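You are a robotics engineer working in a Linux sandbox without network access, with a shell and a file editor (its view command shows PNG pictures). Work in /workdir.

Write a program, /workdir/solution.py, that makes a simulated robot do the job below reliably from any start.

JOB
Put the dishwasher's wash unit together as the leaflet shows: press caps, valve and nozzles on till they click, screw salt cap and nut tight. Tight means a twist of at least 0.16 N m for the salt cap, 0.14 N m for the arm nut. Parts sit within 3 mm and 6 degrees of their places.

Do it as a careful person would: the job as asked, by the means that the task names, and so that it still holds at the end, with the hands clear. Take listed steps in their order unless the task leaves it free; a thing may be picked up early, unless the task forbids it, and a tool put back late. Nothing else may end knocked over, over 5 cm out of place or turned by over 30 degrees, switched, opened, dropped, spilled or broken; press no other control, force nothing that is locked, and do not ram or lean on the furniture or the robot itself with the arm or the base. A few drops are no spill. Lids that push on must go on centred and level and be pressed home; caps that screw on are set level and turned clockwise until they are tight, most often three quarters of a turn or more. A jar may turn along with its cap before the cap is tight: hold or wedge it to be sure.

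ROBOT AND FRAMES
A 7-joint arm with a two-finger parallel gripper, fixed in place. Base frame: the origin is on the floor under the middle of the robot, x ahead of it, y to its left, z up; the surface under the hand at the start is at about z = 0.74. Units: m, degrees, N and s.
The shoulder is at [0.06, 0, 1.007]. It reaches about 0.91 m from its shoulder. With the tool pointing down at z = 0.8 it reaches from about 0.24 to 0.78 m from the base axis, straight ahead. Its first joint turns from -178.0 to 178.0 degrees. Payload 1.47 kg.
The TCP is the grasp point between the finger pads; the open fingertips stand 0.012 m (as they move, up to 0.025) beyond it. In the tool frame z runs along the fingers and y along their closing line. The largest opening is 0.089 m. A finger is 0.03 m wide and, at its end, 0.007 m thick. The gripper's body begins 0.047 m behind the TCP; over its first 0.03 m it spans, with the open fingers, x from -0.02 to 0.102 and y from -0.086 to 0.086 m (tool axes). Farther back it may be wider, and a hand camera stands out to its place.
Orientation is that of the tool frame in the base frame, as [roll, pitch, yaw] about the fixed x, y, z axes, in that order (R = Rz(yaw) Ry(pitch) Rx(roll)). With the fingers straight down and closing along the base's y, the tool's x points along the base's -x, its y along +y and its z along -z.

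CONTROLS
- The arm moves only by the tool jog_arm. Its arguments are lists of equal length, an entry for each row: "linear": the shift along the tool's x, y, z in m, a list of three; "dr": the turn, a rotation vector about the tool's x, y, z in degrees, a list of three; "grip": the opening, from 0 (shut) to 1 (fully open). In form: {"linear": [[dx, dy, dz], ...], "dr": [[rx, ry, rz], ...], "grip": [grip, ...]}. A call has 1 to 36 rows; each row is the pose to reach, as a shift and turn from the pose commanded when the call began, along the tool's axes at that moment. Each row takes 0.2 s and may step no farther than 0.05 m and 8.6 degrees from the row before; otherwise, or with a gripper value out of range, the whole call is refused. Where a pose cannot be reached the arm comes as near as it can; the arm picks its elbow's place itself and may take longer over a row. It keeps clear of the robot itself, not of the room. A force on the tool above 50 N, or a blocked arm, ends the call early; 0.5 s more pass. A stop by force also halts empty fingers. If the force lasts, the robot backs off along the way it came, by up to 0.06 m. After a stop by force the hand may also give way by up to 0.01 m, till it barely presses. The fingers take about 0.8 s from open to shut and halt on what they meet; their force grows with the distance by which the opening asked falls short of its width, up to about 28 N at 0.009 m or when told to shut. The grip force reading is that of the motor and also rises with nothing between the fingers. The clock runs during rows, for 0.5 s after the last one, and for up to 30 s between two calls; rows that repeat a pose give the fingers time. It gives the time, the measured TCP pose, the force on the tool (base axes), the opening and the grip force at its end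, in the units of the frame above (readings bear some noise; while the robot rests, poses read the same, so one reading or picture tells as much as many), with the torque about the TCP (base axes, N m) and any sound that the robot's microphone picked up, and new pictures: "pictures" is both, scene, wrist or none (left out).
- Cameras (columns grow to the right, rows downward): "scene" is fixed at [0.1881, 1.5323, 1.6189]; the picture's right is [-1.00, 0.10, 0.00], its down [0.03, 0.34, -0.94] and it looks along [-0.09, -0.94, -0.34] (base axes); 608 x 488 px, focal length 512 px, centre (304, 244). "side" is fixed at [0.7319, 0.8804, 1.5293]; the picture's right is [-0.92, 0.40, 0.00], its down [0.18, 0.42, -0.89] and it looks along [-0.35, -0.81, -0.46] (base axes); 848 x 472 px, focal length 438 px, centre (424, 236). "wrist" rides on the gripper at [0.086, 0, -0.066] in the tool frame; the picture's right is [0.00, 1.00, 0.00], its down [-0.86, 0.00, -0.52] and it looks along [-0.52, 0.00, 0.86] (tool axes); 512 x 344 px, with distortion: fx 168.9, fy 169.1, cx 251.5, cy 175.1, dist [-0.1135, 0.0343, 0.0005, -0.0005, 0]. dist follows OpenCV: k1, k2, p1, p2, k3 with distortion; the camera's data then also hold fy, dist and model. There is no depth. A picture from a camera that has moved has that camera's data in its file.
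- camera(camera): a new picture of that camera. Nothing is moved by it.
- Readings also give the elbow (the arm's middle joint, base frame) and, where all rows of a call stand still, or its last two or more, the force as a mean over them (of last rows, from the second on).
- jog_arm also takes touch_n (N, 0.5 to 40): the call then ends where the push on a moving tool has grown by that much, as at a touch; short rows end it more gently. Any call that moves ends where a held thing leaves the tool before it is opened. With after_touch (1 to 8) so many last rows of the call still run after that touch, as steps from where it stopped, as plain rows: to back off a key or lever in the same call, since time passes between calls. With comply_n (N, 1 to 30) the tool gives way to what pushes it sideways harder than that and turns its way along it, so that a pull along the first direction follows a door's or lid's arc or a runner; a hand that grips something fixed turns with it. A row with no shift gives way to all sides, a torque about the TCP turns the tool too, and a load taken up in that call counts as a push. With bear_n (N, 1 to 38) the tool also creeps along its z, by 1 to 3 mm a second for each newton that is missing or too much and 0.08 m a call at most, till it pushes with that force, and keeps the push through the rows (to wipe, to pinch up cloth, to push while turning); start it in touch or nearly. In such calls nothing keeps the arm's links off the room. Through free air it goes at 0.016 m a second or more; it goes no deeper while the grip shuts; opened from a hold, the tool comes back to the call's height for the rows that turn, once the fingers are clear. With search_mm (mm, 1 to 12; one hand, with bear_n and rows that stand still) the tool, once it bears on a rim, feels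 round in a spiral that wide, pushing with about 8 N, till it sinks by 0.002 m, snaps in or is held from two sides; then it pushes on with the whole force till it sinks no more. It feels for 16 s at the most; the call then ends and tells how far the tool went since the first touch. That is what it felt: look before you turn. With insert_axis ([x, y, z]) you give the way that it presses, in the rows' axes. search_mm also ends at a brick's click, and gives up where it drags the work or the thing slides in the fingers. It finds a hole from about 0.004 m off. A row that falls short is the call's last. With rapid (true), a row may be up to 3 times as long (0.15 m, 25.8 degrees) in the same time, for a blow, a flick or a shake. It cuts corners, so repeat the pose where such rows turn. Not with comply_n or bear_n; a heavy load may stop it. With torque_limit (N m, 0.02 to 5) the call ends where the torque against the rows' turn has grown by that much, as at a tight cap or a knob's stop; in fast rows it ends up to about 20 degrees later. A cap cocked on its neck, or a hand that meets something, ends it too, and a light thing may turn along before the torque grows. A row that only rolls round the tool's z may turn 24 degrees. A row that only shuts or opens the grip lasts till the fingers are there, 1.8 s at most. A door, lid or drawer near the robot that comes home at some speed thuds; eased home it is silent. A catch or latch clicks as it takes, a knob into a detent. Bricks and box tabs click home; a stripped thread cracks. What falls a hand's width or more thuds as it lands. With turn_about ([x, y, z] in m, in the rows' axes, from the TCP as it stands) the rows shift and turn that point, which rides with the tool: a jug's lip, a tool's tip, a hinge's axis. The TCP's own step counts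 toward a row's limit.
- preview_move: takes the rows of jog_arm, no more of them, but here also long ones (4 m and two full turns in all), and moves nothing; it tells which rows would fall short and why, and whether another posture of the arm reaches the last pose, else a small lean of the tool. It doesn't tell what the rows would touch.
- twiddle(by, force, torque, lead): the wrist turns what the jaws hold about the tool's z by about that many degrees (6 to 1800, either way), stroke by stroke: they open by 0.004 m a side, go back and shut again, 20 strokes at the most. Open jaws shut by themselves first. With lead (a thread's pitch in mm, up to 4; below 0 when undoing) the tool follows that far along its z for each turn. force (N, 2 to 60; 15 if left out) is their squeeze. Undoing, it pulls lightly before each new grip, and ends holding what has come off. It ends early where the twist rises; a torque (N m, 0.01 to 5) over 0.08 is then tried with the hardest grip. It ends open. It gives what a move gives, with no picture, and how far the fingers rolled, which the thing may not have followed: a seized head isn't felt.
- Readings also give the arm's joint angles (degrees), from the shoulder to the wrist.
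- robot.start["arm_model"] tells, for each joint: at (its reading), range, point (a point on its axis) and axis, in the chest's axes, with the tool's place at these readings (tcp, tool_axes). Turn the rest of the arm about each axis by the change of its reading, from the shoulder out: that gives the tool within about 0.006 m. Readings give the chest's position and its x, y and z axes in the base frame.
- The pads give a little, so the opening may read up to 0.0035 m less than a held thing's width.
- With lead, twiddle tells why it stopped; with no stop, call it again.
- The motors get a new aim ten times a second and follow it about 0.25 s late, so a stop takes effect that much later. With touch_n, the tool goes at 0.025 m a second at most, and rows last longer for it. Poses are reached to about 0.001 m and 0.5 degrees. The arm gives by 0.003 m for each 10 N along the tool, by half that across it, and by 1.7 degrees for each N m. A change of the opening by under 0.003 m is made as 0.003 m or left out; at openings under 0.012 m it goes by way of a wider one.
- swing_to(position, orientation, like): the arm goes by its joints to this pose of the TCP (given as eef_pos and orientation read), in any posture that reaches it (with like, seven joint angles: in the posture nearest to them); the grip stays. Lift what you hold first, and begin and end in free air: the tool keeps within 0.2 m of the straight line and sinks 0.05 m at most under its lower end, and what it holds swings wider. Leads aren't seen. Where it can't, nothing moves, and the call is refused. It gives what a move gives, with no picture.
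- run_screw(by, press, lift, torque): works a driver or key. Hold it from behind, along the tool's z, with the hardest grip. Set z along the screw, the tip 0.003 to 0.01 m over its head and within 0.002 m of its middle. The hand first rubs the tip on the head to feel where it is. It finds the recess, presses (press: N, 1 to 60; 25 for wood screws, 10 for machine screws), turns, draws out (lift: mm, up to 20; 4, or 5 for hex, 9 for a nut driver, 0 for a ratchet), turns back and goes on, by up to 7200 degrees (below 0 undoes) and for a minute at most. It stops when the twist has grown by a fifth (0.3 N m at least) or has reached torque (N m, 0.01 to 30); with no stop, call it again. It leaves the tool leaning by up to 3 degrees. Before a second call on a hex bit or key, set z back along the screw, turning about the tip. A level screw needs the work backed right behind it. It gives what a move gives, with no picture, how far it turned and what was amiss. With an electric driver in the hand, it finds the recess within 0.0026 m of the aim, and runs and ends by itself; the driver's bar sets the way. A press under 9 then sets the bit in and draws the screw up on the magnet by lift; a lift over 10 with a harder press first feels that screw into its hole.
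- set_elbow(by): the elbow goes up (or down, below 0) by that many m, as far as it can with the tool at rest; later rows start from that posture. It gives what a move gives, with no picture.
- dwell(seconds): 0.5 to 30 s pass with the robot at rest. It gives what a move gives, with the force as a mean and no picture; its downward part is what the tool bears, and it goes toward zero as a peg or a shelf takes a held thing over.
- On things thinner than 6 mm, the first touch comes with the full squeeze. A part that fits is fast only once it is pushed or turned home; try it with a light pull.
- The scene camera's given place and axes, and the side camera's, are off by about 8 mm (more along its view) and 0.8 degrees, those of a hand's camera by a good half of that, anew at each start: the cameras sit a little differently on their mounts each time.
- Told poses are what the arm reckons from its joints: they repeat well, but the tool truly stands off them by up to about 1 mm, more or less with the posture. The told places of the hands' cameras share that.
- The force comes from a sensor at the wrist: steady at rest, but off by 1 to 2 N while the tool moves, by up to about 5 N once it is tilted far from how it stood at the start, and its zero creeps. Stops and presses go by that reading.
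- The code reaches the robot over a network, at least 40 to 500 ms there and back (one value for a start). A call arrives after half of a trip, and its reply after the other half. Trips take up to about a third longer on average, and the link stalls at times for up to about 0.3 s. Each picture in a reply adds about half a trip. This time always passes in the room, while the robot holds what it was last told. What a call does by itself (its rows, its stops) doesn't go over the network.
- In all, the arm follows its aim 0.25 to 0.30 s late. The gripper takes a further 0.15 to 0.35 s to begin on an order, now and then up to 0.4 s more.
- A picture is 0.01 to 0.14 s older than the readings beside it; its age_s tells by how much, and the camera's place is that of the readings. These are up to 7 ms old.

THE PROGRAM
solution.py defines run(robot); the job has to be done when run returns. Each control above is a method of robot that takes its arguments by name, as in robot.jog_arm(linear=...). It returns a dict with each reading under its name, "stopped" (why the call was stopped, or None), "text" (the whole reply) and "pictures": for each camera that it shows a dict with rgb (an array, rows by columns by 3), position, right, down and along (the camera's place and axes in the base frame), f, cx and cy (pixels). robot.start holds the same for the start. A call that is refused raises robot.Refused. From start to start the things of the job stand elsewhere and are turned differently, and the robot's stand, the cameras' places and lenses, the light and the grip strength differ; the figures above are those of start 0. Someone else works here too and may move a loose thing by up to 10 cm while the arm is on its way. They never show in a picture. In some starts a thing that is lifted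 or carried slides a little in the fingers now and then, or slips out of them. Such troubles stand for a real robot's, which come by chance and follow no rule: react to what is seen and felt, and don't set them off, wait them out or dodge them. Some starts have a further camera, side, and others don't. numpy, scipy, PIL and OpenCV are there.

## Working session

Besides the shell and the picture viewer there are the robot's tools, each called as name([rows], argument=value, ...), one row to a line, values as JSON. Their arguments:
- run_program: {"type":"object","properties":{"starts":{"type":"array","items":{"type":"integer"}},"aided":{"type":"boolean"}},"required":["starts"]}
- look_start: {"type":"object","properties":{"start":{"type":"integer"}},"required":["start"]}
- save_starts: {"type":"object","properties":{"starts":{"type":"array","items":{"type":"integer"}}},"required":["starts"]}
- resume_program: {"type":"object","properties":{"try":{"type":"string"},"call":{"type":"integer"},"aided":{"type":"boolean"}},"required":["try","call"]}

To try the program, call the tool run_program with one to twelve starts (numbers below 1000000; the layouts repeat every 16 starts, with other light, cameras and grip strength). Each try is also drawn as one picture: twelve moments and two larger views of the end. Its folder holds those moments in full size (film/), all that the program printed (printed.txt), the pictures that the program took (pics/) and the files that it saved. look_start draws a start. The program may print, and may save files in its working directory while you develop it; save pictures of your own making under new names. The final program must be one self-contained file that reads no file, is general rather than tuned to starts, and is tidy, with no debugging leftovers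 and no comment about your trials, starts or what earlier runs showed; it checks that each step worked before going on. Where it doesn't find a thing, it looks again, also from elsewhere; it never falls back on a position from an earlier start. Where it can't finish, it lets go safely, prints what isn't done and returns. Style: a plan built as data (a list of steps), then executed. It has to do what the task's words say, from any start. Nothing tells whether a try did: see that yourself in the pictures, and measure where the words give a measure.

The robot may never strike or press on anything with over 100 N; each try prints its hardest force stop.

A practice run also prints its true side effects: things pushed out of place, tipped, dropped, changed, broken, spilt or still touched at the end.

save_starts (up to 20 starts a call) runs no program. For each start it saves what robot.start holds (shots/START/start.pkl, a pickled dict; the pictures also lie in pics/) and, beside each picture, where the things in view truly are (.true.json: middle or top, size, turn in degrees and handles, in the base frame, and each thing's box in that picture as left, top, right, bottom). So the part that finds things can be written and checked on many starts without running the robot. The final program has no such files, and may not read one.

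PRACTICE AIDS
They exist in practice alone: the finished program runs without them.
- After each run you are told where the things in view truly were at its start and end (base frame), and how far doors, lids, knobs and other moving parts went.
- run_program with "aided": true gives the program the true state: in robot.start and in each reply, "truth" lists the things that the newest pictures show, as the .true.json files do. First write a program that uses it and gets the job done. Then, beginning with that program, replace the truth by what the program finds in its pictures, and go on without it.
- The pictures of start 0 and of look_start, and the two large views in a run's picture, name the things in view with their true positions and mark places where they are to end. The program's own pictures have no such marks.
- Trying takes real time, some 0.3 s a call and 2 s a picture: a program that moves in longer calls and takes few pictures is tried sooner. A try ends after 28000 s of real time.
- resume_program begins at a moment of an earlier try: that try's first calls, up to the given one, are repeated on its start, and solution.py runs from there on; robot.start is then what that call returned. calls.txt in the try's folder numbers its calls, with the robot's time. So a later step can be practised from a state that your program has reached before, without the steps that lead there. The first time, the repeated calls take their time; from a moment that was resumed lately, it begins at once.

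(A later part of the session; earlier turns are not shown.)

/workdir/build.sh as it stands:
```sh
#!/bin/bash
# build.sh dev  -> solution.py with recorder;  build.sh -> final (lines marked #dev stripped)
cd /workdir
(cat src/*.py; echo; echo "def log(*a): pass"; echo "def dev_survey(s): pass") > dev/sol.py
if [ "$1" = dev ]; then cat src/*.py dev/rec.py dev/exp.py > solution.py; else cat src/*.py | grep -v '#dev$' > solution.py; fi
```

```bash
cd /workdir && cat src/20_vision*
```

```text
# ---------------------------------------------------------------------------------------------------- pictures

@dataclass(eq=False)
class Body:
    shape: Shape
    pose: Pose

    @property
    def skin(self):
        return self.pose(self.shape.skin)

    def gap_to(self, points):
        return self.shape.distance(self.pose.local(points)).min(initial=1.0)

    def overlaps(self, other):
        near = apart(self.pose.p, other.pose.p) < 0.4
        return near and min(self.gap_to(other.skin), other.gap_to(self.skin)) < -0.0015


def sample(image, uv, how=cv2.INTER_LINEAR):
    """The image's values at these pixels."""
    count = uv.size // 2
    grid = np.zeros((count // 256 + 1, 256, 2), np.float32)
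    grid.reshape(-1, 2)[:count] = uv.reshape(-1, 2)
    values = cv2.remap(image, grid, None, how, borderMode=cv2.BORDER_REPLICATE)
    return values.reshape(-1, *image.shape[2:])[:count].reshape(uv.shape[:-1] + image.shape[2:])


def ramp(value, zero, one):
    return np.clip((value - zero) / (one - zero), 0, 1)


HUES = {"blue": (-0.33, 0.47), "yellow": (0.15, -0.72), "orange": (0.52, -0.55), "red": (0.8, -0.08),
        "green": (-0.45, -0.42), "teal": (-0.25, -0.06), "wood": (0.19, -0.25)}
LIGHTNESS = {"white": (0.15, 0.45, 8, 9), "grey": (-0.6, -0.25, 0.45, 0.75), "black": (-9, -8, -0.35, 0.05),
             "paper": (-9, -8, 8, 9)}


def colour_likeness(image, free, colour):
    """Hues are told by log(R/G) and log(B/G); neutral tones by their lightness against the ground nearby."""
    logs = np.log(image + 8)
    chroma = logs[..., ::2] - logs[..., 1:2]
    strength = np.linalg.norm(chroma, axis=2)

    def hue(name):
        typical = np.array(HUES[name])
        agreement = chroma @ unit(typical) / (strength + 1e-6)
        return ramp(strength / np.linalg.norm(typical), 0.45, 0.75) * ramp(agreement, 0.88, 0.96)

    if colour in HUES:
        return hue(colour).astype(np.float32)
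    ground = (np.maximum(hue("teal"), hue("wood")) + 0.01) * free + 1e-6
    light = ndimage.gaussian_filter((logs[..., 2] * ground)[::4, ::4], 6) / ndimage.gaussian_filter(ground[::4, ::4], 6)
    lightness = logs.max(2) - cv2.resize(light, image.shape[1::-1])
    a, b, c, d = LIGHTNESS[colour]
    return (ramp(strength, 0.22, 0.12) * ramp(lightness, a, b) * ramp(lightness, d, c)).astype(np.float32)


class Picture:
    """A picture of the hand camera, with the tool's pose and the part of it that the hand leaves free."""

    def __init__(self, reply, mount, white):
        shot = reply["pictures"]["wrist"]
        self.image = cv2.GaussianBlur(shot["rgb"].astype(np.float32), (0, 0), 0.6)
        self.white = white
        self.maps = {}
        self.told = Pose(np.array(shot["position"]), np.column_stack([shot["right"], shot["down"], shot["along"]]))
        self.focal = np.array([shot["f"], shot.get("fy", shot["f"])])
        self.centre = np.array([shot["cx"], shot["cy"]]) - 0.5
        self.distortion = shot.get("dist", np.zeros(5))
        self.tool = tool_pose(reply)
        self.opening = reply["grip_width"]
        self.remount(mount)

    def remount(self, mount):
        self.camera = self.told @ mount
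        self.free = np.zeros(self.image.shape[:2], np.uint8)
        self.free[4:262, 4:-4] = 1
        tip, inner = fingertip(self.opening), self.opening / 2
        for side in (1, -1):
            finger = [(x, side * y, z) for x in (-0.017, 0.017)
                      for y, z in ((inner - 0.001, tip + 0.002), (inner + 0.010, tip + 0.002),
                                   (inner - 0.001, tip - 0.04), (inner + 0.018, tip - 0.04))]
            link = [(x, side * y, z) for x in (-0.02, 0.022)
                    for y, z in ((inner - 0.001, tip - 0.036), (inner + 0.034, tip - 0.036),
                                 (0.01, -0.047), (inner + 0.05, -0.047))]
            for corners in (finger, link):
                hull = cv2.convexHull(self.project(self.tool(corners)).astype(np.int32))
                cv2.fillConvexPoly(self.free, hull, 0)

    def project(self, points):
        local = self.camera.local(points)
        depth = np.maximum(local[..., 2], 1e-3)
        x, y = np.clip(local[..., 0] / depth, -4, 4), np.clip(local[..., 1] / depth, -4, 4)
        k1, k2, p1, p2, k3 = self.distortion
        r2 = x * x + y * y
        gain = 1 + r2 * (k1 + r2 * (k2 + r2 * k3))
        bent = np.stack([x * gain + 2 * p1 * x * y + p2 * (r2 + 2 * x * x),
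                         y * gain + p1 * (r2 + 2 * y * y) + 2 * p2 * x * y], -1)
        return self.centre + self.focal * bent

    def shows(self, points, blockers=(), margin=0.0015):
        """Which points are in the picture, and hidden neither by the hand nor by the blockers."""
        shown = sample(self.free, self.project(points), cv2.INTER_NEAREST) > 0
        for other in blockers:
            hidden = other.shape.hides(other.pose.local(self.camera.p), other.pose.local(points).reshape(-1, 3), margin)
            shown &= ~hidden.reshape(shown.shape)
        return shown

    def colours(self, points):
        return sample(self.image, self.project(points))

    def likeness(self, colour):
        """For each pixel, 0 to 1: how well it agrees with the named colour."""
        if (colour, *self.white) not in self.maps:
            self.maps[(colour, *self.white)] = colour_likeness(self.image / self.white, self.free, colour)
        return self.maps[(colour, *self.white)]

    def outline(self, body, blockers=()):
        """The body's edges as they should show here: points, pixels, pixel normals and brightness signs."""
        eye = body.pose.local(self.camera.p)
        points, tangents, signs = body.shape.outline(eye)
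        placed = body.pose(points)
        shown = self.shows(placed, blockers) & ~body.shape.hides(eye, points, -0.0003)
        placed, tangents = placed[shown], tangents[shown] @ body.pose.R.T
        pixels = self.project(placed)
        along = unit(self.project(placed + 1e-4 * tangents) - pixels)
        return placed, pixels, np.c_[along[:, 1], -along[:, 0]], signs[shown]

    def edge_offsets(self, pixels, normals, signs, reach):
        """How far along each normal the best edge lies (pixels), and how strong it is."""
        steps = np.arange(-reach - 1, reach + 1.01, 0.25)
        line = pixels[:, None] + steps[None, :, None] * normals[:, None]
        across = normals[:, None, ::-1] * [0.8, -0.8]
        profile = sum(sample(self.image, line + k * across, cv2.INTER_CUBIC) for k in (-1, 0, 1)) / 3
        strength = edge_strength(profile[:, 4:] - profile[:, :-4], signs[:, None])
        steps = steps[2:-2]
        before, here, after = strength[:, :-2], strength[:, 1:-1], strength[:, 2:]
        peaks = np.where((here >= before) & (here > after), here, 0)
        best = (peaks * np.exp(-(steps[1:-1] / reach) ** 2)).argmax(1)
        rows = np.arange(len(best))
        a, b, c = before[rows, best], here[rows, best], after[rows, best]
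        return steps[best + 1] + 0.125 * np.clip((a - c) / (a - 2 * b + c - 1e-6), -1, 1), peaks[rows, best]


def edge_strength(slope, signs):
    return np.where(signs == 0, np.sqrt((slope ** 2).mean(-1)), slope.mean(-1) * signs)


def tool_pose(reply):
    return Pose(np.array(reply["eef_pos"], float),
                Rotation.from_euler("xyz", reply["orientation"], degrees=True).as_matrix())


# ---------------------------------------------------------------------------------------------- fitting outlines

WEAKEST_EDGE = 3.0
EDGE_NOISE = 0.5
LOOSE, FIXED = 1.0, 1e-5


def edge_equations(picture, body, blockers, reach):
    """Weighted equations on the shift of the body's edge points: points, gradients, misses; and the counts."""
    points, pixels, normals, signs = picture.outline(body, blockers)
    if len(points) == 0:
        return points, points, np.zeros(0), np.zeros(2)
    offsets, strength = picture.edge_offsets(pixels, normals, signs, reach)
    gradients = np.column_stack([((picture.project(points + 1e-5 * axis) - pixels) * normals).sum(1) / 1e-5
                                 for axis in np.eye(3)])
    trust = np.clip(strength / WEAKEST_EDGE - 0.7, 0, 1) / (1 + (offsets / (0.35 * reach)) ** 2)
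    weight = np.sqrt(trust) / EDGE_NOISE
    matched = (strength > WEAKEST_EDGE) & (abs(offsets) < 0.9)
    return points, gradients * weight[:, None], offsets * weight, np.array([matched.sum(), len(points)])


def fit(body, pictures, spread, blockers=(), axes=np.eye(3), reaches=(4, 3, 2, 1.5, 1.5)):
    """Moves the body onto its edges. spread tells how far it may shift along the axes and turn about them.

    Returns the body, the share of its edge points that match, and their number."""
    start, twist = body.pose, np.zeros(6)
    both = np.kron(np.eye(2), axes)
    prior = both @ np.diag(1 / np.asarray(spread, float) ** 2) @ both.T
    counts = np.zeros(2)
    for reach in reaches:
        normal, right, counts = prior.copy(), -prior @ twist, np.zeros(2)
        for picture in pictures:
            points, gradients, misses, count = edge_equations(picture, body, blockers, reach)
            rows = np.c_[gradients, np.cross(points - body.pose.p, gradients)]
            normal += rows.T @ rows
            right += rows.T @ misses
            counts += count
        twist += np.linalg.solve(normal, right)
        body = Body(body.shape, start.nudged(twist))
    return body, counts[0] / max(counts[1], 1), int(counts[1])


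def likeliest(body, picture, poses, blockers=()):
    """The body at the one of these nearby poses at which most of its edges show."""
    points, _, normals, signs = picture.outline(body, blockers)
    if len(points) == 0:
        return body
    pixels = picture.project(np.array([pose(body.pose.local(points)) for pose in poses]))
    slope = sample(picture.image, pixels + normals / 2) - sample(picture.image, pixels - normals / 2)
    votes = np.sqrt(np.clip(edge_strength(slope, signs), 0, 10 * WEAKEST_EDGE)).sum(1)
    return Body(body.shape, poses[votes.argmax()])


def locate(body, picture, blockers, rise=0.0007):
    """Fits a body that stands within a few millimetres of its pose; returns it and the share of matching edges."""
    steps = np.arange(-0.004, 0.0041, 0.0004)
    body = likeliest(body, picture, [body.pose.moved((x, y, 0)) for x in steps for y in steps], blockers)
    reaches = (4, 3, 2, 1.5, 1.5) if body.shape.period else (1.5, 1.5, 1.5)
    return fit(body, [picture], (0.01, 0.01, rise, FIXED, FIXED, 0.1), blockers, reaches=reaches)[:2]


def calibrate(base, pictures, mount):
    """Fits the base's place on the table together with the camera's mount, from pictures at several wrist turns."""
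    prior = np.diag(1 / np.array([LOOSE, LOOSE, 0.0003, FIXED, FIXED, LOOSE] + [0.01] * 3 + [0.02] * 3) ** 2)
    start, twist = base.pose, np.zeros(12)
    counts = np.zeros(2)
    for reach in (9, 7, 5, 4, 3, 2, 2, 1.5, 1.5):
        normal, right, counts = prior.copy(), -prior @ twist, np.zeros(2)
        for picture in pictures:
            points, gradients, misses, count = edge_equations(picture, base, (), reach)
            axes = picture.told.R
            rows = np.c_[gradients, np.cross(points - base.pose.p, gradients),
                         -gradients @ axes, -np.cross(points - picture.camera.p, gradients) @ axes]
            normal += rows.T @ rows
            right += rows.T @ misses
            counts += count
        twist += np.linalg.solve(normal, right)
        base = Body(base.shape, start.nudged(twist[:6]))
        for picture in pictures:
            picture.remount(mount.nudged(twist[6:]))
    return base, mount.nudged(twist[6:]), counts[0] / max(counts[1], 1)


# ------------------------------------------------------------------------------------------------ finding things

def templates(shape, rest, height, cell):
    """For each turn of the thing as it rests: kernels for its colour and for the run of its edges near this height."""
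    points, tangents, _ = shape.outline(rest.local(10 * UP))
    points, tangents = rest(points), tangents @ rest.R.T
    near = (abs(points[:, 2] - height) < 0.016) & (abs(tangents[:, 2]) < 0.9)
    points, tangents, face = points[near], tangents[near], rest(shape.face)
    runs = np.arctan2(tangents[:, 1], tangents[:, 0])
    size = np.linalg.norm(points[:, :2], axis=1).max()
    half = int(size / cell) + 3
    period = shape.period or 360 * (45 < rest.lean < 135)

    def kernel(at, values):
        cells = np.rint(at[:, :2] / cell).astype(int).clip(-half, half) + half
        grid = np.zeros((2 * half + 1,) * 2, np.float32)
        np.add.at(grid, (cells[:, 1], cells[:, 0]), values / len(at))
        return grid

    for yaw in np.arange(0, period, min(20, np.degrees(2.5 * cell / size))) if period else [0]:
        R, doubled = turn(UP, yaw), 2 * (runs + np.radians(yaw))
        yield yaw, [kernel(face @ R.T, 1), *(kernel(points @ R.T, w) for w in (1, np.cos(doubled), np.sin(doubled)))]


def candidates(shape, rest, pictures, middle, radius, floor, blockers, cell, count):
    """The likeliest poses of a thing that rests on this floor, from the pictures laid over one another at its top."""
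    height = float(np.median(rest(shape.face)[:, 2]))
    steps = np.arange(-radius, radius, cell)
    grid = np.stack([*np.meshgrid(middle[0] + steps, middle[1] + steps), np.full((len(steps),) * 2, floor + height)], -1)
    colour, along, aslant, total = np.zeros((4, *grid.shape[:2]), np.float32)
    for picture in pictures:
        rays = grid - picture.camera.p
        weight = (rays[..., 2] / (rays ** 2).sum(-1)) ** 2 * (np.hypot(rays[..., 0], rays[..., 1]) < -1.7 * rays[..., 2])
        weight[weight > 0] *= picture.shows(grid[weight > 0], blockers)
        pixels = picture.project(grid)
        view = cv2.GaussianBlur(np.log(sample(picture.image, pixels) + 20), (0, 0), 0.7)
        gx, gy = (cv2.Sobel(view, cv2.CV_32F, *order, scale=1 / 8) for order in ((1, 0), (0, 1)))
        energy = (gx ** 2 + gy ** 2).mean(2) + 0.02 ** 2
        colour += weight * sample(picture.likeness(shape.colour), pixels)
        along += weight * (gy ** 2 - gx ** 2).mean(2) / energy
        aslant += weight * -2 * (gx * gy).mean(2) / energy
        total += weight
    seen = (total > 0).astype(np.float32)
    colour, along, aslant = (layer / (total + 1e-6) for layer in (colour, along, aslant))
    best, best_yaw = np.zeros((2, *seen.shape))
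    for yaw, (face, edge, cosine, sine) in templates(shape, rest, height, cell):
        edges = cv2.filter2D(along, -1, cosine) + cv2.filter2D(aslant, -1, sine)
        score = np.maximum(edges, 0) * cv2.filter2D(colour, -1, face) / np.maximum(cv2.filter2D(seen, -1, edge), 0.6)
        best_yaw[score > best] = yaw
        best = np.maximum(best, score)
    peaks = np.argwhere((best == ndimage.maximum_filter(best, 9)) & (best > 0.04))
    peaks = sorted(map(tuple, peaks), key=lambda at: -best[at])[:count]
    return [standing(at_height(grid[at], floor), best_yaw[at]) @ rest for at in peaks]


def colour_share(body, pictures, blockers=(), points=None):
    """How much of the body's colour shows at its face, or at other points of its frame."""
    points = body.pose(body.shape.face if points is None else points)
    values = [sample(p.likeness(body.shape.colour), p.project(points))[p.shows(points, blockers)] for p in pictures]
    values = np.concatenate(values)
    return float(values.mean()) if len(values) else 0.0


def best_views(body, pictures, blockers, count=4):
    """The pictures that show the body best."""
    face = body.pose(body.shape.face)

    def worth(picture):
        ray = face.mean(0) - picture.camera.p
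        return picture.shows(face, blockers).mean() * (ray[2] / (ray @ ray)) ** 2

    ranked = sorted(pictures, key=worth, reverse=True)
    return [p for p in ranked[:count] if worth(p) >= 0.2 * worth(ranked[0])]


def judge(body, pictures, spread, blockers):
    """Fits the body; returns it and a score from 0 to 1 for how well its edges and its colour agree."""
    pictures = best_views(body, pictures, blockers)
    body, edges, count = fit(body, pictures, spread, blockers)
    score = edges * colour_share(body, pictures, blockers) ** 0.5 * min(1, count / 20)
    if body.shape.ground is not None and body.pose.p[2] < TABLE_Z + 0.02:
        score *= 1 - 0.6 * colour_share(body, pictures, [body, *blockers], body.shape.ground) ** 2
    return body, score


def search(shape, pictures, middle, radius, blockers=(), rest=Pose(np.zeros(3)), floor=TABLE_Z + 0.002, cell=0.0015,
           count=4):
    """The places where a thing of this shape may be, as (score, body), the best first."""
    spread = [0.01, 0.01, 0.002, FIXED, FIXED, 0.1]
    found = [judge(Body(shape, pose), pictures, spread, blockers)[::-1]
             for pose in candidates(shape, rest, pictures, middle, radius, floor, blockers, cell, count)]
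    return sorted(found, key=lambda entry: -entry[0])
```

```bash
cd /workdir && ./build.sh dev && python3 -c "import ast;ast.parse(open('solution.py').read())" && echo ok
```

```text
ok
```

run_program(starts=[0,1,2,3,4,5,6,7,9,10,12,15])

```text
start 0: the program ran to its end; ended at 2067 s after 985 calls; force stops 1, the hardest at 51 N; side effects: none; picture: runs/009_start0/film.png
truly, at the start (base frame, m): wash unit base middle [0.498, -0.148, 0.8], turned 92.0 degrees; fine filter middle [0.33, 0.218, 0.76], turned -82.0 degrees; coarse filter middle [0.341, 0.133, 0.767], turned -82.0 degrees; sump sieve middle [0.531, 0.22, 0.755], turned -82.0 degrees; drain rotor middle [0.423, 0.236, 0.756], turned -82.0 degrees; float middle [0.435, 0.078, 0.754], turned -82.0 degrees; salt strainer middle [0.662, -0.522, 0.753], turned 114.0 degrees; feed tower middle [0.511, -0.464, 0.765], turned 85.0 degrees; bearing ring middle [0.47, -0.535, 0.749], turned -90.0 degrees; bare spray arm middle [0.445, -0.385, 0.755], turned 0.0 degrees; drain cover middle [0.434, 0.156, 0.759], turned -82.0 degrees; check valve middle [0.361, 0.065, 0.757], turned -82.0 degrees; float cap middle [0.518, 0.097, 0.751], turned -82.0 degrees; salt cap middle [0.545, -0.54, 0.759], turned -90.0 degrees; arm nut middle [0.41, -0.54, 0.753], turned -90.0 degrees; nozzle middle [0.399, -0.476, 0.753], turned 31.0 degrees
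truly, at the end (base frame, m): wash unit base middle [0.498, -0.148, 0.8], turned 92.0 degrees; fine filter middle [0.56, -0.233, 0.796], turned -148.0 degrees; coarse filter middle [0.514, 0.015, 0.762], turned 51.0 degrees; sump sieve middle [0.557, -0.074, 0.791], turned -88.0 degrees; drain rotor middle [0.459, -0.243, 0.792], turned -142.0 degrees; float middle [0.447, -0.12, 0.79], turned 9.0 degrees; salt strainer middle [0.453, -0.053, 0.793], turned 148.0 degrees; feed tower middle [0.508, -0.147, 0.801], turned 111.0 degrees; bearing ring middle [0.508, -0.147, 0.827], turned -69.0 degrees; bare spray arm middle [0.508, -0.147, 0.843], turned -105.0 degrees; drain cover middle [0.459, -0.243, 0.796], turned -136.0 degrees; check valve middle [0.449, -0.181, 0.793], turned 154.0 degrees; float cap middle [0.447, -0.119, 0.814], turned -111.0 degrees; salt cap middle [0.453, -0.053, 0.797], turned -85.0 degrees; arm nut middle [0.508, -0.147, 0.858], turned 99.0 degrees; nozzle middle [0.32, -0.202, 0.748], turned -58.0 degrees
t not in ('', 'feed tower', 'bearing ring', 'spray arm', 'arm nut'): fitter.free_hand(); continue  #dev
                                                                                    ~~~~~~~~~~~~~~~~^^
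  File "solution.py", line 1464, in free_hand
    self.rise()
    ~~~~~~~~~^^
  File "solution.py", line 1418, in rise
    self.arm.move(upward(self.arm.aim, height))
    ~~~~~~~~~~~~~^^^^^^^^^^^^^^^^^^^^^^^^^^^^^^
  File "solution.py", line 857, in move
    raise Trouble(f"the arm did not get there ({stop or 'it fell short'})")
<run_path>.Trouble: the arm did not get there (it fell short)

start 1: the program ran to its end; ended at 2451 s after 1308 calls; force stops 0; side effects: none; picture: runs/009_start1/film.png
truly, at the start (base frame, m): wash unit base middle [0.366, 0.468, 0.8], turned -128.0 degrees; fine filter middle [-0.018, 0.661, 0.76], turned -39.0 degrees; coarse filter middle [0.048, 0.607, 0.767], turned -39.0 degrees; sump sieve middle [0.128, 0.8, 0.755], turned -39.0 degrees; drain rotor middle [0.038, 0.737, 0.756], turned -39.0 degrees; float middle [0.155, 0.63, 0.754], turned -39.0 degrees; salt strainer middle [0.749, 0.317, 0.753], turned 162.0 degrees; feed tower middle [0.556, 0.413, 0.761], turned 27.0 degrees; bearing ring middle [0.64, 0.166, 0.749], turned -45.0 degrees; bare spray arm middle [0.516, 0.255, 0.755], turned 45.0 degrees; drain cover middle [0.1, 0.687, 0.759], turned -39.0 degrees; check valve middle [0.109, 0.57, 0.757], turned -39.0 degrees; float cap middle [0.202, 0.701, 0.751], turned -39.0 degrees; salt cap middle [0.685, 0.24, 0.759], turned 66.0 degrees; arm nut middle [0.601, 0.12, 0.753], turned -45.0 degrees; nozzle middle [0.585, 0.17, 0.753], turned -152.0 degrees
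truly, at the end (base frame, m): wash unit base middle [0.366, 0.468, 0.8], turned -128.0 degrees; fine filter middle [0.373, 0.574, 0.796], turned -75.0 degrees; coarse filter middle [0.374, 0.573, 0.806], turned -69.0 degrees; sump sieve middle [0.274, 0.451, 0.791], turned -128.0 degrees; drain rotor middle [0.457, 0.516, 0.792], turned -86.0 degrees; float middle [0.387, 0.414, 0.79], turned -129.0 degrees; salt strainer middle [0.34, 0.367, 0.793], turned -169.0 degrees; feed tower middle [0.358, 0.474, 0.801], turned 45.0 degrees; bearing ring middle [0.358, 0.475, 0.827], turned 9.0 degrees; bare spray arm middle [0.358, 0.475, 0.843], turned 52.0 degrees; drain cover middle [0.457, 0.516, 0.796], turned -72.0 degrees; check valve middle [0.425, 0.463, 0.793], turned -73.0 degrees; float cap middle [0.387, 0.414, 0.814], turned 39.0 degrees; salt cap middle [0.34, 0.367, 0.797], turned 76.0 degrees; arm nut middle [0.358, 0.475, 0.858], turned 159.0 degrees; nozzle middle [0.355, 0.377, 0.82], turned 68.0 degrees
The wash unit is put together.

start 2: the program ran to its end; ended at 3295 s after 1857 calls; force stops 0; side effects: none; picture: runs/009_start2/film.png
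truly, at the start (base frame, m): wash unit base middle [0.446, 0.346, 0.8], turned -121.0 degrees; fine filter middle [0.123, 0.557, 0.76], turned -33.0 degrees; coarse filter middle [0.195, 0.512, 0.767], turned -33.0 degrees; sump sieve middle [0.252, 0.713, 0.755], turned -33.0 degrees; drain rotor middle [0.17, 0.64, 0.756], turned -33.0 degrees; float middle [0.298, 0.547, 0.754], turned -33.0 degrees; salt strainer middle [0.738, 0.229, 0.757], turned -86.0 degrees; feed tower middle [0.693, 0.191, 0.765], turned -45.0 degrees; bearing ring middle [0.728, 0.144, 0.749], turned -131.0 degrees; bare spray arm middle [0.622, 0.219, 0.755], turned 45.0 degrees; drain cover middle [0.237, 0.597, 0.759], turned -33.0 degrees; check valve middle [0.259, 0.482, 0.757], turned -33.0 degrees; float cap middle [0.337, 0.623, 0.751], turned -33.0 degrees; salt cap middle [0.803, 0.18, 0.759], turned -45.0 degrees; arm nut middle [0.707, 0.085, 0.753], turned -45.0 degrees; nozzle middle [0.658, 0.141, 0.753], turned -45.0 degrees
truly, at the end (base frame, m): wash unit base middle [0.446, 0.346, 0.8], turned -122.0 degrees; fine filter middle [0.44, 0.452, 0.796], turned -66.0 degrees; coarse filter middle [0.44, 0.453, 0.806], turned -58.0 degrees; sump sieve middle [0.355, 0.317, 0.791], turned 58.0 degrees; drain rotor middle [0.53, 0.404, 0.792], turned -72.0 degrees; float middle [0.472, 0.295, 0.79], turned -109.0 degrees; salt strainer middle [0.431, 0.242, 0.793], turned 33.0 degrees; feed tower middle [0.437, 0.351, 0.801], turned -21.0 degrees; bearing ring middle [0.437, 0.351, 0.827], turned -99.0 degrees; bare spray arm middle [0.437, 0.351, 0.843], turned 59.0 degrees; drain cover middle [0.53, 0.404, 0.796], turned -65.0 degrees; check valve middle [0.505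, 0.347, 0.793], turned -62.0 degrees; float cap middle [0.472, 0.294, 0.814], turned -64.0 degrees; salt cap middle [0.431, 0.242, 0.797], turned -32.0 degrees; arm nut middle [0.437, 0.351, 0.858], turned 152.0 degrees; nozzle middle [0.59, 0.19, 0.752], turned -161.0 degrees
The wash unit is put together.

start 3: the program ran to its end; ended at 2276 s after 1167 calls; force stops 0; side effects: none; picture: runs/009_start3/film.png
truly, at the start (base frame, m): wash unit base middle [0.395, 0.393, 0.8], turned 116.0 degrees; fine filter middle [0.078, 0.622, 0.76], turned -45.0 degrees; coarse filter middle [0.138, 0.562, 0.767], turned -45.0 degrees; sump sieve middle [0.237, 0.746, 0.755], turned -45.0 degrees; drain rotor middle [0.141, 0.693, 0.756], turned -45.0 degrees; float middle [0.246, 0.574, 0.754], turned -45.0 degrees; salt strainer middle [0.786, 0.352, 0.753], turned 111.0 degrees; feed tower middle [0.658, 0.226, 0.765], turned -45.0 degrees; bearing ring middle [0.711, 0.166, 0.749], turned -45.0 degrees; bare spray arm middle [0.587, 0.255, 0.755], turned 45.0 degrees; drain cover middle [0.198, 0.636, 0.759], turned -45.0 degrees; check valve middle [0.194, 0.52, 0.757], turned -45.0 degrees; float cap middle [0.3, 0.64, 0.751], turned -45.0 degrees; salt cap middle [0.767, 0.216, 0.759], turned -45.0 degrees; arm nut middle [0.672, 0.12, 0.753], turned -45.0 degrees; nozzle middle [0.626, 0.191, 0.753], turned 123.0 degrees
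truly, at the end (base frame, m): wash unit base middle [0.396, 0.392, 0.8], turned 116.0 degrees; fine filter middle [0.488, 0.34, 0.796], turned -94.0 degrees; coarse filter middle [0.489, 0.34, 0.806], turned -89.0 degrees; sump sieve middle [0.419, 0.486, 0.791], turned -64.0 degrees; drain rotor middle [0.4, 0.289, 0.792], turned -103.0 degrees; float middle [0.337, 0.397, 0.79], turned 5.0 degrees; salt strainer middle [0.314, 0.46, 0.793], turned -110.0 degrees; feed tower middle [0.404, 0.397, 0.801], turned -10.0 degrees; bare spray arm middle [0.405, 0.397, 0.843], turned 116.0 degrees; drain cover middle [0.4, 0.29, 0.796], turned -113.0 degrees; check valve middle [0.365, 0.342, 0.793], turned 167.0 degrees; float cap middle [0.337, 0.397, 0.814], turned -59.0 degrees; salt cap middle [0.315, 0.46, 0.797], turned -22.0 degrees; arm nut middle [0.404, 0.397, 0.858], turned 154.0 degrees; nozzle middle [0.424, 0.358, 0.857], turned 60.0 degrees; nozzle middle [0.385, 0.437, 0.857], turned 153.0 degrees
The wash unit is put together.

start 4: the program ran to its end; ended at 2635 s after 1288 calls; force stops 0; side effects: none; picture: runs/009_start4/film.png
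truly, at the start (base frame, m): wash unit base middle [0.43, 0.289, 0.8], turned -123.0 degrees; fine filter middle [0.094, 0.478, 0.76], turned -28.0 degrees; coarse filter middle [0.17, 0.438, 0.767], turned -28.0 degrees; sump sieve middle [0.21, 0.643, 0.755], turned -28.0 degrees; drain rotor middle [0.134, 0.564, 0.756], turned -28.0 degrees; float middle [0.269, 0.481, 0.754], turned -28.0 degrees; salt strainer middle [0.782, 0.215, 0.753], turned 61.0 degrees; feed tower middle [0.724, 0.119, 0.765], turned 41.0 degrees; bearing ring middle [0.612, -0.029, 0.749], turned -144.0 degrees; bare spray arm middle [0.587, 0.113, 0.755], turned 45.0 degrees; drain cover middle [0.205, 0.527, 0.759], turned -28.0 degrees; check valve middle [0.236, 0.414, 0.757], turned -28.0 degrees; float cap middle [0.302, 0.56, 0.751], turned -28.0 degrees; salt cap middle [0.767, 0.074, 0.759], turned -45.0 degrees; arm nut middle [0.672, -0.021, 0.753], turned -45.0 degrees; nozzle middle [0.578, 0.01, 0.753], turned 56.0 degrees
truly, at the end (base frame, m): wash unit base middle [0.428, 0.289, 0.8], turned -123.0 degrees; fine filter middle [0.426, 0.395, 0.797], turned -66.0 degrees; coarse filter middle [0.426, 0.395, 0.807], turned -56.0 degrees; sump sieve middle [0.337, 0.264, 0.791], turned 56.0 degrees; drain rotor middle [0.515, 0.344, 0.792], turned -73.0 degrees; float middle [0.453, 0.236, 0.79], turned -79.0 degrees; salt strainer middle [0.41, 0.186, 0.793], turned 73.0 degrees; feed tower middle [0.42, 0.294, 0.801], turned 73.0 degrees; bare spray arm middle [0.42, 0.295, 0.843], turned -120.0 degrees; drain cover middle [0.515, 0.344, 0.796], turned -73.0 degrees; check valve middle [0.487, 0.288, 0.793], turned -62.0 degrees; salt cap middle [0.41, 0.185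, 0.797], turned -43.0 degrees; arm nut middle [0.42, 0.294, 0.858], turned 148.0 degrees; nozzle middle [0.226, 0.402, 0.752], turned -19.0 degrees; nozzle middle [0.442, 0.333, 0.857], turned -163.0 degrees; nozzle middle [0.382, 0.229, 0.857], turned -92.0 degrees
t not in ('', 'feed tower', 'bearing ring', 'spray arm', 'arm nut'): fitter.free_hand(); continue  #dev
                                                                                    ~~~~~~~~~~~~~~~~^^
  File "solution.py", line 1464, in free_hand
    self.rise()
    ~~~~~~~~~^^
  File "solution.py", line 1418, in rise
    self.arm.move(upward(self.arm.aim, height))
    ~~~~~~~~~~~~~^^^^^^^^^^^^^^^^^^^^^^^^^^^^^^
  File "solution.py", line 857, in move
    raise Trouble(f"the arm did not get there ({stop or 'it fell short'})")
<run_path>.Trouble: the arm did not get there (it fell short)

start 5: the program ran to its end; ended at 4743 s after 2650 calls; force stops 0; side effects: none; picture: runs/009_start5/film.png
truly, at the start (base frame, m): wash unit base middle [0.419, 0.288, 0.8], turned 139.0 degrees; fine filter middle [0.081, 0.487, 0.76], turned -41.0 degrees; coarse filter middle [0.145, 0.431, 0.767], turned -41.0 degrees; sump sieve middle [0.231, 0.621, 0.755], turned -41.0 degrees; drain rotor middle [0.14, 0.562, 0.756], turned -41.0 degrees; float middle [0.252, 0.45, 0.754], turned -41.0 degrees; salt strainer middle [0.789, 0.22, 0.753], turned -31.0 degrees; feed tower middle [0.648, 0.259, 0.761], turned 27.0 degrees; bearing ring middle [0.54, 0.154, 0.745], turned 41.0 degrees; bare spray arm middle [0.587, 0.113, 0.755], turned 45.0 degrees; drain cover middle [0.2, 0.509, 0.759], turned -41.0 degrees; check valve middle [0.205, 0.392, 0.757], turned -41.0 degrees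; float cap middle [0.302, 0.52, 0.751], turned -41.0 degrees; salt cap middle [0.712, 0.12, 0.759], turned -155.0 degrees; arm nut middle [0.655, -0.017, 0.753], turned 160.0 degrees; nozzle middle [0.641, 0.035, 0.753], turned -23.0 degrees
truly, at the end (base frame, m): wash unit base middle [0.42, 0.287, 0.8], turned 139.0 degrees; fine filter middle [0.101, 0.497, 0.76], turned -38.0 degrees; coarse filter middle [0.526, 0.275, 0.803], turned -89.0 degrees; sump sieve middle [0.406, 0.38, 0.791], turned -41.0 degrees; drain rotor middle [0.463, 0.194, 0.792], turned -97.0 degrees; float middle [0.364, 0.269, 0.79], turned 39.0 degrees; salt strainer middle [0.722, 0.162, 0.757], turned 164.0 degrees; feed tower middle [0.426, 0.295, 0.801], turned 48.0 degrees; bare spray arm middle [0.426, 0.294, 0.843], turned -42.0 degrees; drain cover middle [0.463, 0.194, 0.796], turned -90.0 degrees; check valve middle [0.411, 0.228, 0.793], turned -151.0 degrees; float cap middle [0.364, 0.269, 0.814], turned -64.0 degrees; salt cap middle [0.712, 0.12, 0.759], turned -155.0 degrees; arm nut middle [0.426, 0.295, 0.858], turned -4.0 degrees; nozzle middle [0.546, 0.072, 0.752], turned 98.0 degrees; nozzle middle [0.459, 0.265, 0.857], turned 61.0 degrees
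The wash unit is put together.

start 6: the program ran to its end; ended at 2341 s after 1118 calls; force stops 0; side effects: none; picture: runs/009_start6/film.png
truly, at the start (base frame, m): wash unit base middle [0.433, 0.425, 0.8], turned -159.0 degrees; fine filter middle [0.088, 0.617, 0.76], turned -38.0 degrees; coarse filter middle [0.156, 0.566, 0.767], turned -38.0 degrees; sump sieve middle [0.23, 0.761, 0.755], turned -38.0 degrees; drain rotor middle [0.142, 0.696, 0.756], turned -38.0 degrees; float middle [0.261, 0.591, 0.754], turned -38.0 degrees; salt strainer middle [0.714, 0.283, 0.757], turned -112.0 degrees; feed tower middle [0.658, 0.226, 0.765], turned -45.0 degrees; bearing ring middle [0.711, 0.166, 0.749], turned -45.0 degrees; bare spray arm middle [0.587, 0.255, 0.755], turned 45.0 degrees; drain cover middle [0.206, 0.647, 0.759], turned -38.0 degrees; check valve middle [0.217, 0.531, 0.757], turned -38.0 degrees; salt cap middle [0.817, 0.332, 0.755], turned -101.0 degrees; arm nut middle [0.672, 0.12, 0.753], turned -45.0 degrees; nozzle middle [0.613, 0.206, 0.753], turned 60.0 degrees; nozzle middle [0.576, 0.159, 0.753], turned -45.0 degrees
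truly, at the end (base frame, m): wash unit base middle [0.433, 0.425, 0.8], turned -159.0 degrees; fine filter middle [0.493, 0.513, 0.796], turned -75.0 degrees; coarse filter middle [0.493, 0.512, 0.806], turned -68.0 degrees; sump sieve middle [0.189, 0.667, 0.755], turned -37.0 degrees; drain rotor middle [0.535, 0.42, 0.792], turned -80.0 degrees; float middle [0.423, 0.368, 0.79], turned -153.0 degrees; salt strainer middle [0.359, 0.351, 0.793], turned -86.0 degrees; feed tower middle [0.429, 0.434, 0.801], turned -24.0 degrees; bearing ring middle [0.429, 0.434, 0.827], turned 10.0 degrees; bare spray arm middle [0.43, 0.435, 0.843], turned -159.0 degrees; drain cover middle [0.536, 0.42, 0.796], turned -73.0 degrees; check valve middle [0.481, 0.39, 0.793], turned -97.0 degrees; float cap middle [0.423, 0.368, 0.814], turned -62.0 degrees; salt cap middle [0.359, 0.351, 0.797], turned -94.0 degrees; arm nut middle [0.429, 0.434, 0.858], turned 161.0 degrees; nozzle middle [0.543, 0.49, 0.788], turned 23.0 degrees
The wash unit is put together.

start 7: the program ran to its end; ended at 1706 s after 905 calls; force stops 0; side effects: none; picture: runs/009_start7/film.png
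truly, at the start (base frame, m): wash unit base middle [0.481, 0.409, 0.8], turned -108.0 degrees; fine filter middle [0.117, 0.578, 0.76], turned -41.0 degrees; coarse filter middle [0.181, 0.522, 0.767], turned -41.0 degrees; sump sieve middle [0.267, 0.712, 0.755], turned -41.0 degrees; drain rotor middle [0.175, 0.653, 0.756], turned -41.0 degrees; float middle [0.288, 0.542, 0.754], turned -41.0 degrees; salt strainer middle [0.852, 0.295, 0.753], turned 78.0 degrees; feed tower middle [0.754, 0.243, 0.765], turned 136.0 degrees; bearing ring middle [0.717, 0.142, 0.749], turned -44.0 degrees; bare spray arm middle [0.622, 0.219, 0.755], turned 45.0 degrees; drain cover middle [0.236, 0.6, 0.759], turned -41.0 degrees; check valve middle [0.24, 0.484, 0.757], turned -41.0 degrees; float cap middle [0.338, 0.611, 0.751], turned -41.0 degrees; salt cap middle [0.803, 0.18, 0.759], turned -45.0 degrees; arm nut middle [0.707, 0.085, 0.753], turned -45.0 degrees; parts tray middle [0.235, 0.608, 0.746], turned -41.0 degrees
truly, at the end (base frame, m): wash unit base middle [0.481, 0.409, 0.8], turned -108.0 degrees; fine filter middle [0.451, 0.51, 0.797], turned -73.0 degrees; coarse filter middle [0.451, 0.511, 0.807], turned -65.0 degrees; sump sieve middle [0.4, 0.36, 0.791], turned 72.0 degrees; drain rotor middle [0.549, 0.485, 0.792], turned -82.0 degrees; float middle [0.52, 0.365, 0.79], turned -100.0 degrees; salt strainer middle [0.491, 0.304, 0.793], turned 91.0 degrees; feed tower middle [0.471, 0.412, 0.801], turned 162.0 degrees; bare spray arm middle [0.471, 0.412, 0.843], turned 72.0 degrees; drain cover middle [0.55, 0.485, 0.796], turned -70.0 degrees; check valve middle [0.538, 0.424, 0.793], turned -68.0 degrees; float cap middle [0.519,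 0.365, 0.814], turned -67.0 degrees; salt cap middle [0.491, 0.304, 0.797], turned -23.0 degrees; arm nut middle [0.471, 0.412, 0.858], turned 149.0 degrees; nozzle middle [0.485, 0.454, 0.857], turned -168.0 degrees; nozzle middle [0.457, 0.37, 0.857], turned 20.0 degrees
The wash unit is put together.

start 9: the program ran to its end; ended at 3075 s after 1661 calls; force stops 0; side effects: none; picture: runs/009_start9/film.png
truly, at the start (base frame, m): wash unit base middle [0.467, 0.497, 0.8], turned 47.0 degrees; fine filter middle [0.025, 0.662, 0.76], turned -36.0 degrees; coarse filter middle [0.095, 0.612, 0.767], turned -36.0 degrees; sump sieve middle [0.162, 0.81, 0.755], turned -36.0 degrees; drain rotor middle [0.077, 0.742, 0.756], turned -36.0 degrees; float middle [0.199, 0.642, 0.754], turned -36.0 degrees; salt strainer middle [0.697, 0.303, 0.757], turned 20.0 degrees; feed tower middle [0.58, 0.405, 0.761], turned 56.0 degrees; bearing ring middle [0.675, 0.202, 0.749], turned -45.0 degrees; bare spray arm middle [0.551, 0.29, 0.755], turned 45.0 degrees; drain cover middle [0.142, 0.695, 0.759], turned -36.0 degrees; check valve middle [0.157, 0.58, 0.757], turned -36.0 degrees; salt cap middle [0.629, 0.262, 0.759], turned -102.0 degrees; arm nut middle [0.636, 0.156, 0.753], turned -45.0 degrees; nozzle middle [0.565, 0.18, 0.753], turned 41.0 degrees; nozzle middle [0.612, 0.188, 0.753], turned 46.0 degrees
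truly, at the end (base frame, m): wash unit base middle [0.467, 0.497, 0.8], turned 47.0 degrees; fine filter middle [0.451, 0.393, 0.796], turned -130.0 degrees; coarse filter middle [0.452, 0.393, 0.806], turned -76.0 degrees; sump sieve middle [0.16, 0.664, 0.755], turned -35.0 degrees; drain rotor middle [0.372, 0.457, 0.792], turned -69.0 degrees; float middle [0.45, 0.554, 0.79], turned -58.0 degrees; feed tower middle [0.474, 0.491, 0.801], turned 74.0 degrees; bare spray arm middle [0.473, 0.49, 0.843], turned 47.0 degrees; drain cover middle [0.372, 0.457, 0.796], turned -34.0 degrees; check valve middle [0.408, 0.508, 0.793], turned -1.0 degrees; salt cap middle [0.502, 0.596, 0.797], turned 135.0 degrees; arm nut middle [0.474, 0.49, 0.858], turned 179.0 degrees; nozzle middle [0.46, 0.184, 0.752], turned 146.0 degrees; nozzle middle [0.41, 0.458, 0.788], turned 157.0 degrees; nozzle middle [0.444, 0.458, 0.857], turned 6.0 degrees; nozzle middle [0.566, 0.313, 0.752], turned -177.0 degrees
The wash unit is put together.

start 10: the program ran to its end; ended at 2112 s after 1085 calls; force stops 0; side effects: none; picture: runs/009_start10/film.png
truly, at the start (base frame, m): wash unit base middle [0.455, 0.397, 0.8], turned 30.0 degrees; fine filter middle [0.07, 0.542, 0.76], turned -36.0 degrees; coarse filter middle [0.138, 0.492, 0.767], turned -36.0 degrees; sump sieve middle [0.208, 0.688, 0.755], turned -36.0 degrees; drain rotor middle [0.122, 0.622, 0.756], turned -36.0 degrees; float middle [0.243, 0.52, 0.754], turned -36.0 degrees; salt strainer middle [0.681, 0.206, 0.757], turned -126.0 degrees; feed tower middle [0.658, 0.156, 0.765], turned -45.0 degrees; bearing ring middle [0.711, 0.096, 0.749], turned -45.0 degrees; bare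 spray arm middle [0.587, 0.184, 0.755], turned 45.0 degrees; drain cover middle [0.186, 0.574, 0.759], turned -36.0 degrees; check valve middle [0.201, 0.458, 0.757], turned -36.0 degrees; float cap middle [0.287, 0.593, 0.751], turned -36.0 degrees; salt cap middle [0.75, 0.146, 0.759], turned 62.0 degrees; arm nut middle [0.672, 0.05, 0.753], turned -45.0 degrees; nozzle middle [0.612, 0.139, 0.753], turned -176.0 degrees
truly, at the end (base frame, m): wash unit base middle [0.455, 0.396, 0.8], turned 30.0 degrees; fine filter middle [0.409, 0.3, 0.796], turned -144.0 degrees; coarse filter middle [0.41, 0.301, 0.806], turned -77.0 degrees; sump sieve middle [0.548, 0.377, 0.791], turned -150.0 degrees; drain rotor middle [0.353, 0.386, 0.792], turned -44.0 degrees; float middle [0.456, 0.455, 0.79], turned -57.0 degrees; salt strainer middle [0.518, 0.48, 0.793], turned -98.0 degrees; feed tower middle [0.46, 0.388, 0.801], turned -16.0 degrees; bearing ring middle [0.46, 0.388, 0.827], turned -8.0 degrees; bare spray arm middle [0.46, 0.387, 0.843], turned 29.0 degrees; drain cover middle [0.353, 0.386, 0.796], turned -46.0 degrees; check valve middle [0.402, 0.424, 0.793], turned -13.0 degrees; float cap middle [0.456, 0.455, 0.814], turned -56.0 degrees; salt cap middle [0.517, 0.481, 0.797], turned 77.0 degrees; arm nut middle [0.46, 0.388, 0.858], turned 156.0 degrees; nozzle middle [0.366, 0.334, 0.856], turned -163.0 degrees
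The wash unit is put together.

start 12: the program ran to its end; ended at 1797 s after 990 calls; force stops 1, the hardest at 53 N; side effects: none; picture: runs/009_start12/film.png
truly, at the start (base frame, m): wash unit base middle [0.453, 0.303, 0.8], turned -116.0 degrees; fine filter middle [0.059, 0.48, 0.76], turned -37.0 degrees; coarse filter middle [0.126, 0.429, 0.767], turned -37.0 degrees; sump sieve middle [0.2, 0.624, 0.755], turned -37.0 degrees; drain rotor middle [0.113, 0.559, 0.756], turned -37.0 degrees; float middle [0.232, 0.455, 0.754], turned -37.0 degrees; salt strainer middle [0.707, 0.161, 0.757], turned -159.0 degrees; feed tower middle [0.743, 0.073, 0.765], turned -160.0 degrees; bearing ring middle [0.702, 0.025, 0.749], turned -46.0 degrees; bare spray arm middle [0.58, 0.116, 0.755], turned 44.0 degrees; drain cover middle [0.176, 0.51, 0.759], turned -37.0 degrees; check valve middle [0.188, 0.394, 0.757], turned -37.0 degrees; float cap middle [0.277, 0.527, 0.751], turned -37.0 degrees; salt cap middle [0.838, 0.165, 0.755], turned 167.0 degrees; arm nut middle [0.628, 0.082, 0.753], turned 116.0 degrees; nozzle middle [0.613, 0.038, 0.753], turned -46.0 degrees
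truly, at the end (base frame, m): wash unit base middle [0.453, 0.303, 0.8], turned -116.0 degrees; fine filter middle [0.437, 0.407, 0.796], turned -78.0 degrees; coarse filter middle [0.436, 0.407, 0.806], turned -70.0 degrees; sump sieve middle [0.365, 0.266, 0.791], turned 64.0 degrees; drain rotor middle [0.531, 0.369, 0.792], turned -84.0 degrees; float middle [0.485, 0.254, 0.79], turned -46.0 degrees; salt strainer middle [0.449, 0.198, 0.793], turned -145.0 degrees; feed tower middle [0.443, 0.308, 0.801], turned -125.0 degrees; bearing ring middle [0.444, 0.308, 0.827], turned -1.0 degrees; bare spray arm middle [0.444, 0.308, 0.843], turned 64.0 degrees; drain cover middle [0.532, 0.369, 0.796], turned -77.0 degrees; check valve middle [0.512, 0.31, 0.793], turned -74.0 degrees; float cap middle [0.485, 0.254, 0.814], turned -74.0 degrees; salt cap middle [0.449, 0.198, 0.797], turned 176.0 degrees; arm nut middle [0.444, 0.307, 0.858], turned -55.0 degrees; nozzle middle [0.491, 0.405, 0.857], turned -165.0 degrees
The wash unit is put together.

start 15: the program ran to its end; ended at 2229 s after 1075 calls; force stops 0; side effects: none; picture: runs/009_start15/film.png
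truly, at the start (base frame, m): wash unit base middle [0.402, 0.34, 0.8], turned -159.0 degrees; fine filter middle [0.043, 0.514, 0.76], turned -33.0 degrees; coarse filter middle [0.114, 0.468, 0.767], turned -33.0 degrees; sump sieve middle [0.173, 0.668, 0.755], turned -33.0 degrees; drain rotor middle [0.091, 0.596, 0.756], turned -33.0 degrees; float middle [0.217, 0.502, 0.754], turned -33.0 degrees; salt strainer middle [0.783, 0.174, 0.753], turned 36.0 degrees; feed tower middle [0.654, 0.18, 0.765], turned 48.0 degrees; bearing ring middle [0.675, 0.06, 0.749], turned -45.0 degrees; bare spray arm middle [0.552, 0.149, 0.755], turned 45.0 degrees; drain cover middle [0.158, 0.553, 0.759], turned -33.0 degrees; check valve middle [0.178, 0.438, 0.757], turned -33.0 degrees; float cap middle [0.257, 0.577, 0.751], turned -33.0 degrees; salt cap middle [0.711, 0.109, 0.759], turned -21.0 degrees; arm nut middle [0.636, 0.014, 0.753], turned -45.0 degrees; nozzle middle [0.61, 0.051, 0.753], turned -59.0 degrees
truly, at the end (base frame, m): wash unit base middle [0.401, 0.34, 0.8], turned -159.0 degrees; fine filter middle [0.461, 0.427, 0.796], turned -78.0 degrees; coarse filter middle [0.461, 0.427, 0.806], turned -70.0 degrees; sump sieve middle [0.313, 0.371, 0.791], turned 21.0 degrees; drain rotor middle [0.504, 0.335, 0.792], turned -83.0 degrees; float middle [0.391, 0.283, 0.79], turned -140.0 degrees; salt strainer middle [0.328, 0.267, 0.793], turned 52.0 degrees; feed tower middle [0.398, 0.349, 0.801], turned 79.0 degrees; bare spray arm middle [0.397, 0.349, 0.843], turned 21.0 degrees; drain cover middle [0.504, 0.334, 0.796], turned -76.0 degrees; check valve middle [0.449, 0.305, 0.793], turned -98.0 degrees; float cap middle [0.392, 0.282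, 0.814], turned -65.0 degrees; salt cap middle [0.327, 0.266, 0.797], turned -7.0 degrees; arm nut middle [0.398, 0.349, 0.858], turned 155.0 degrees; nozzle middle [0.498, 0.387, 0.857], turned 135.0 degrees; nozzle middle [0.438, 0.364, 0.857], turned 143.0 degrees
The wash unit is put together.
```

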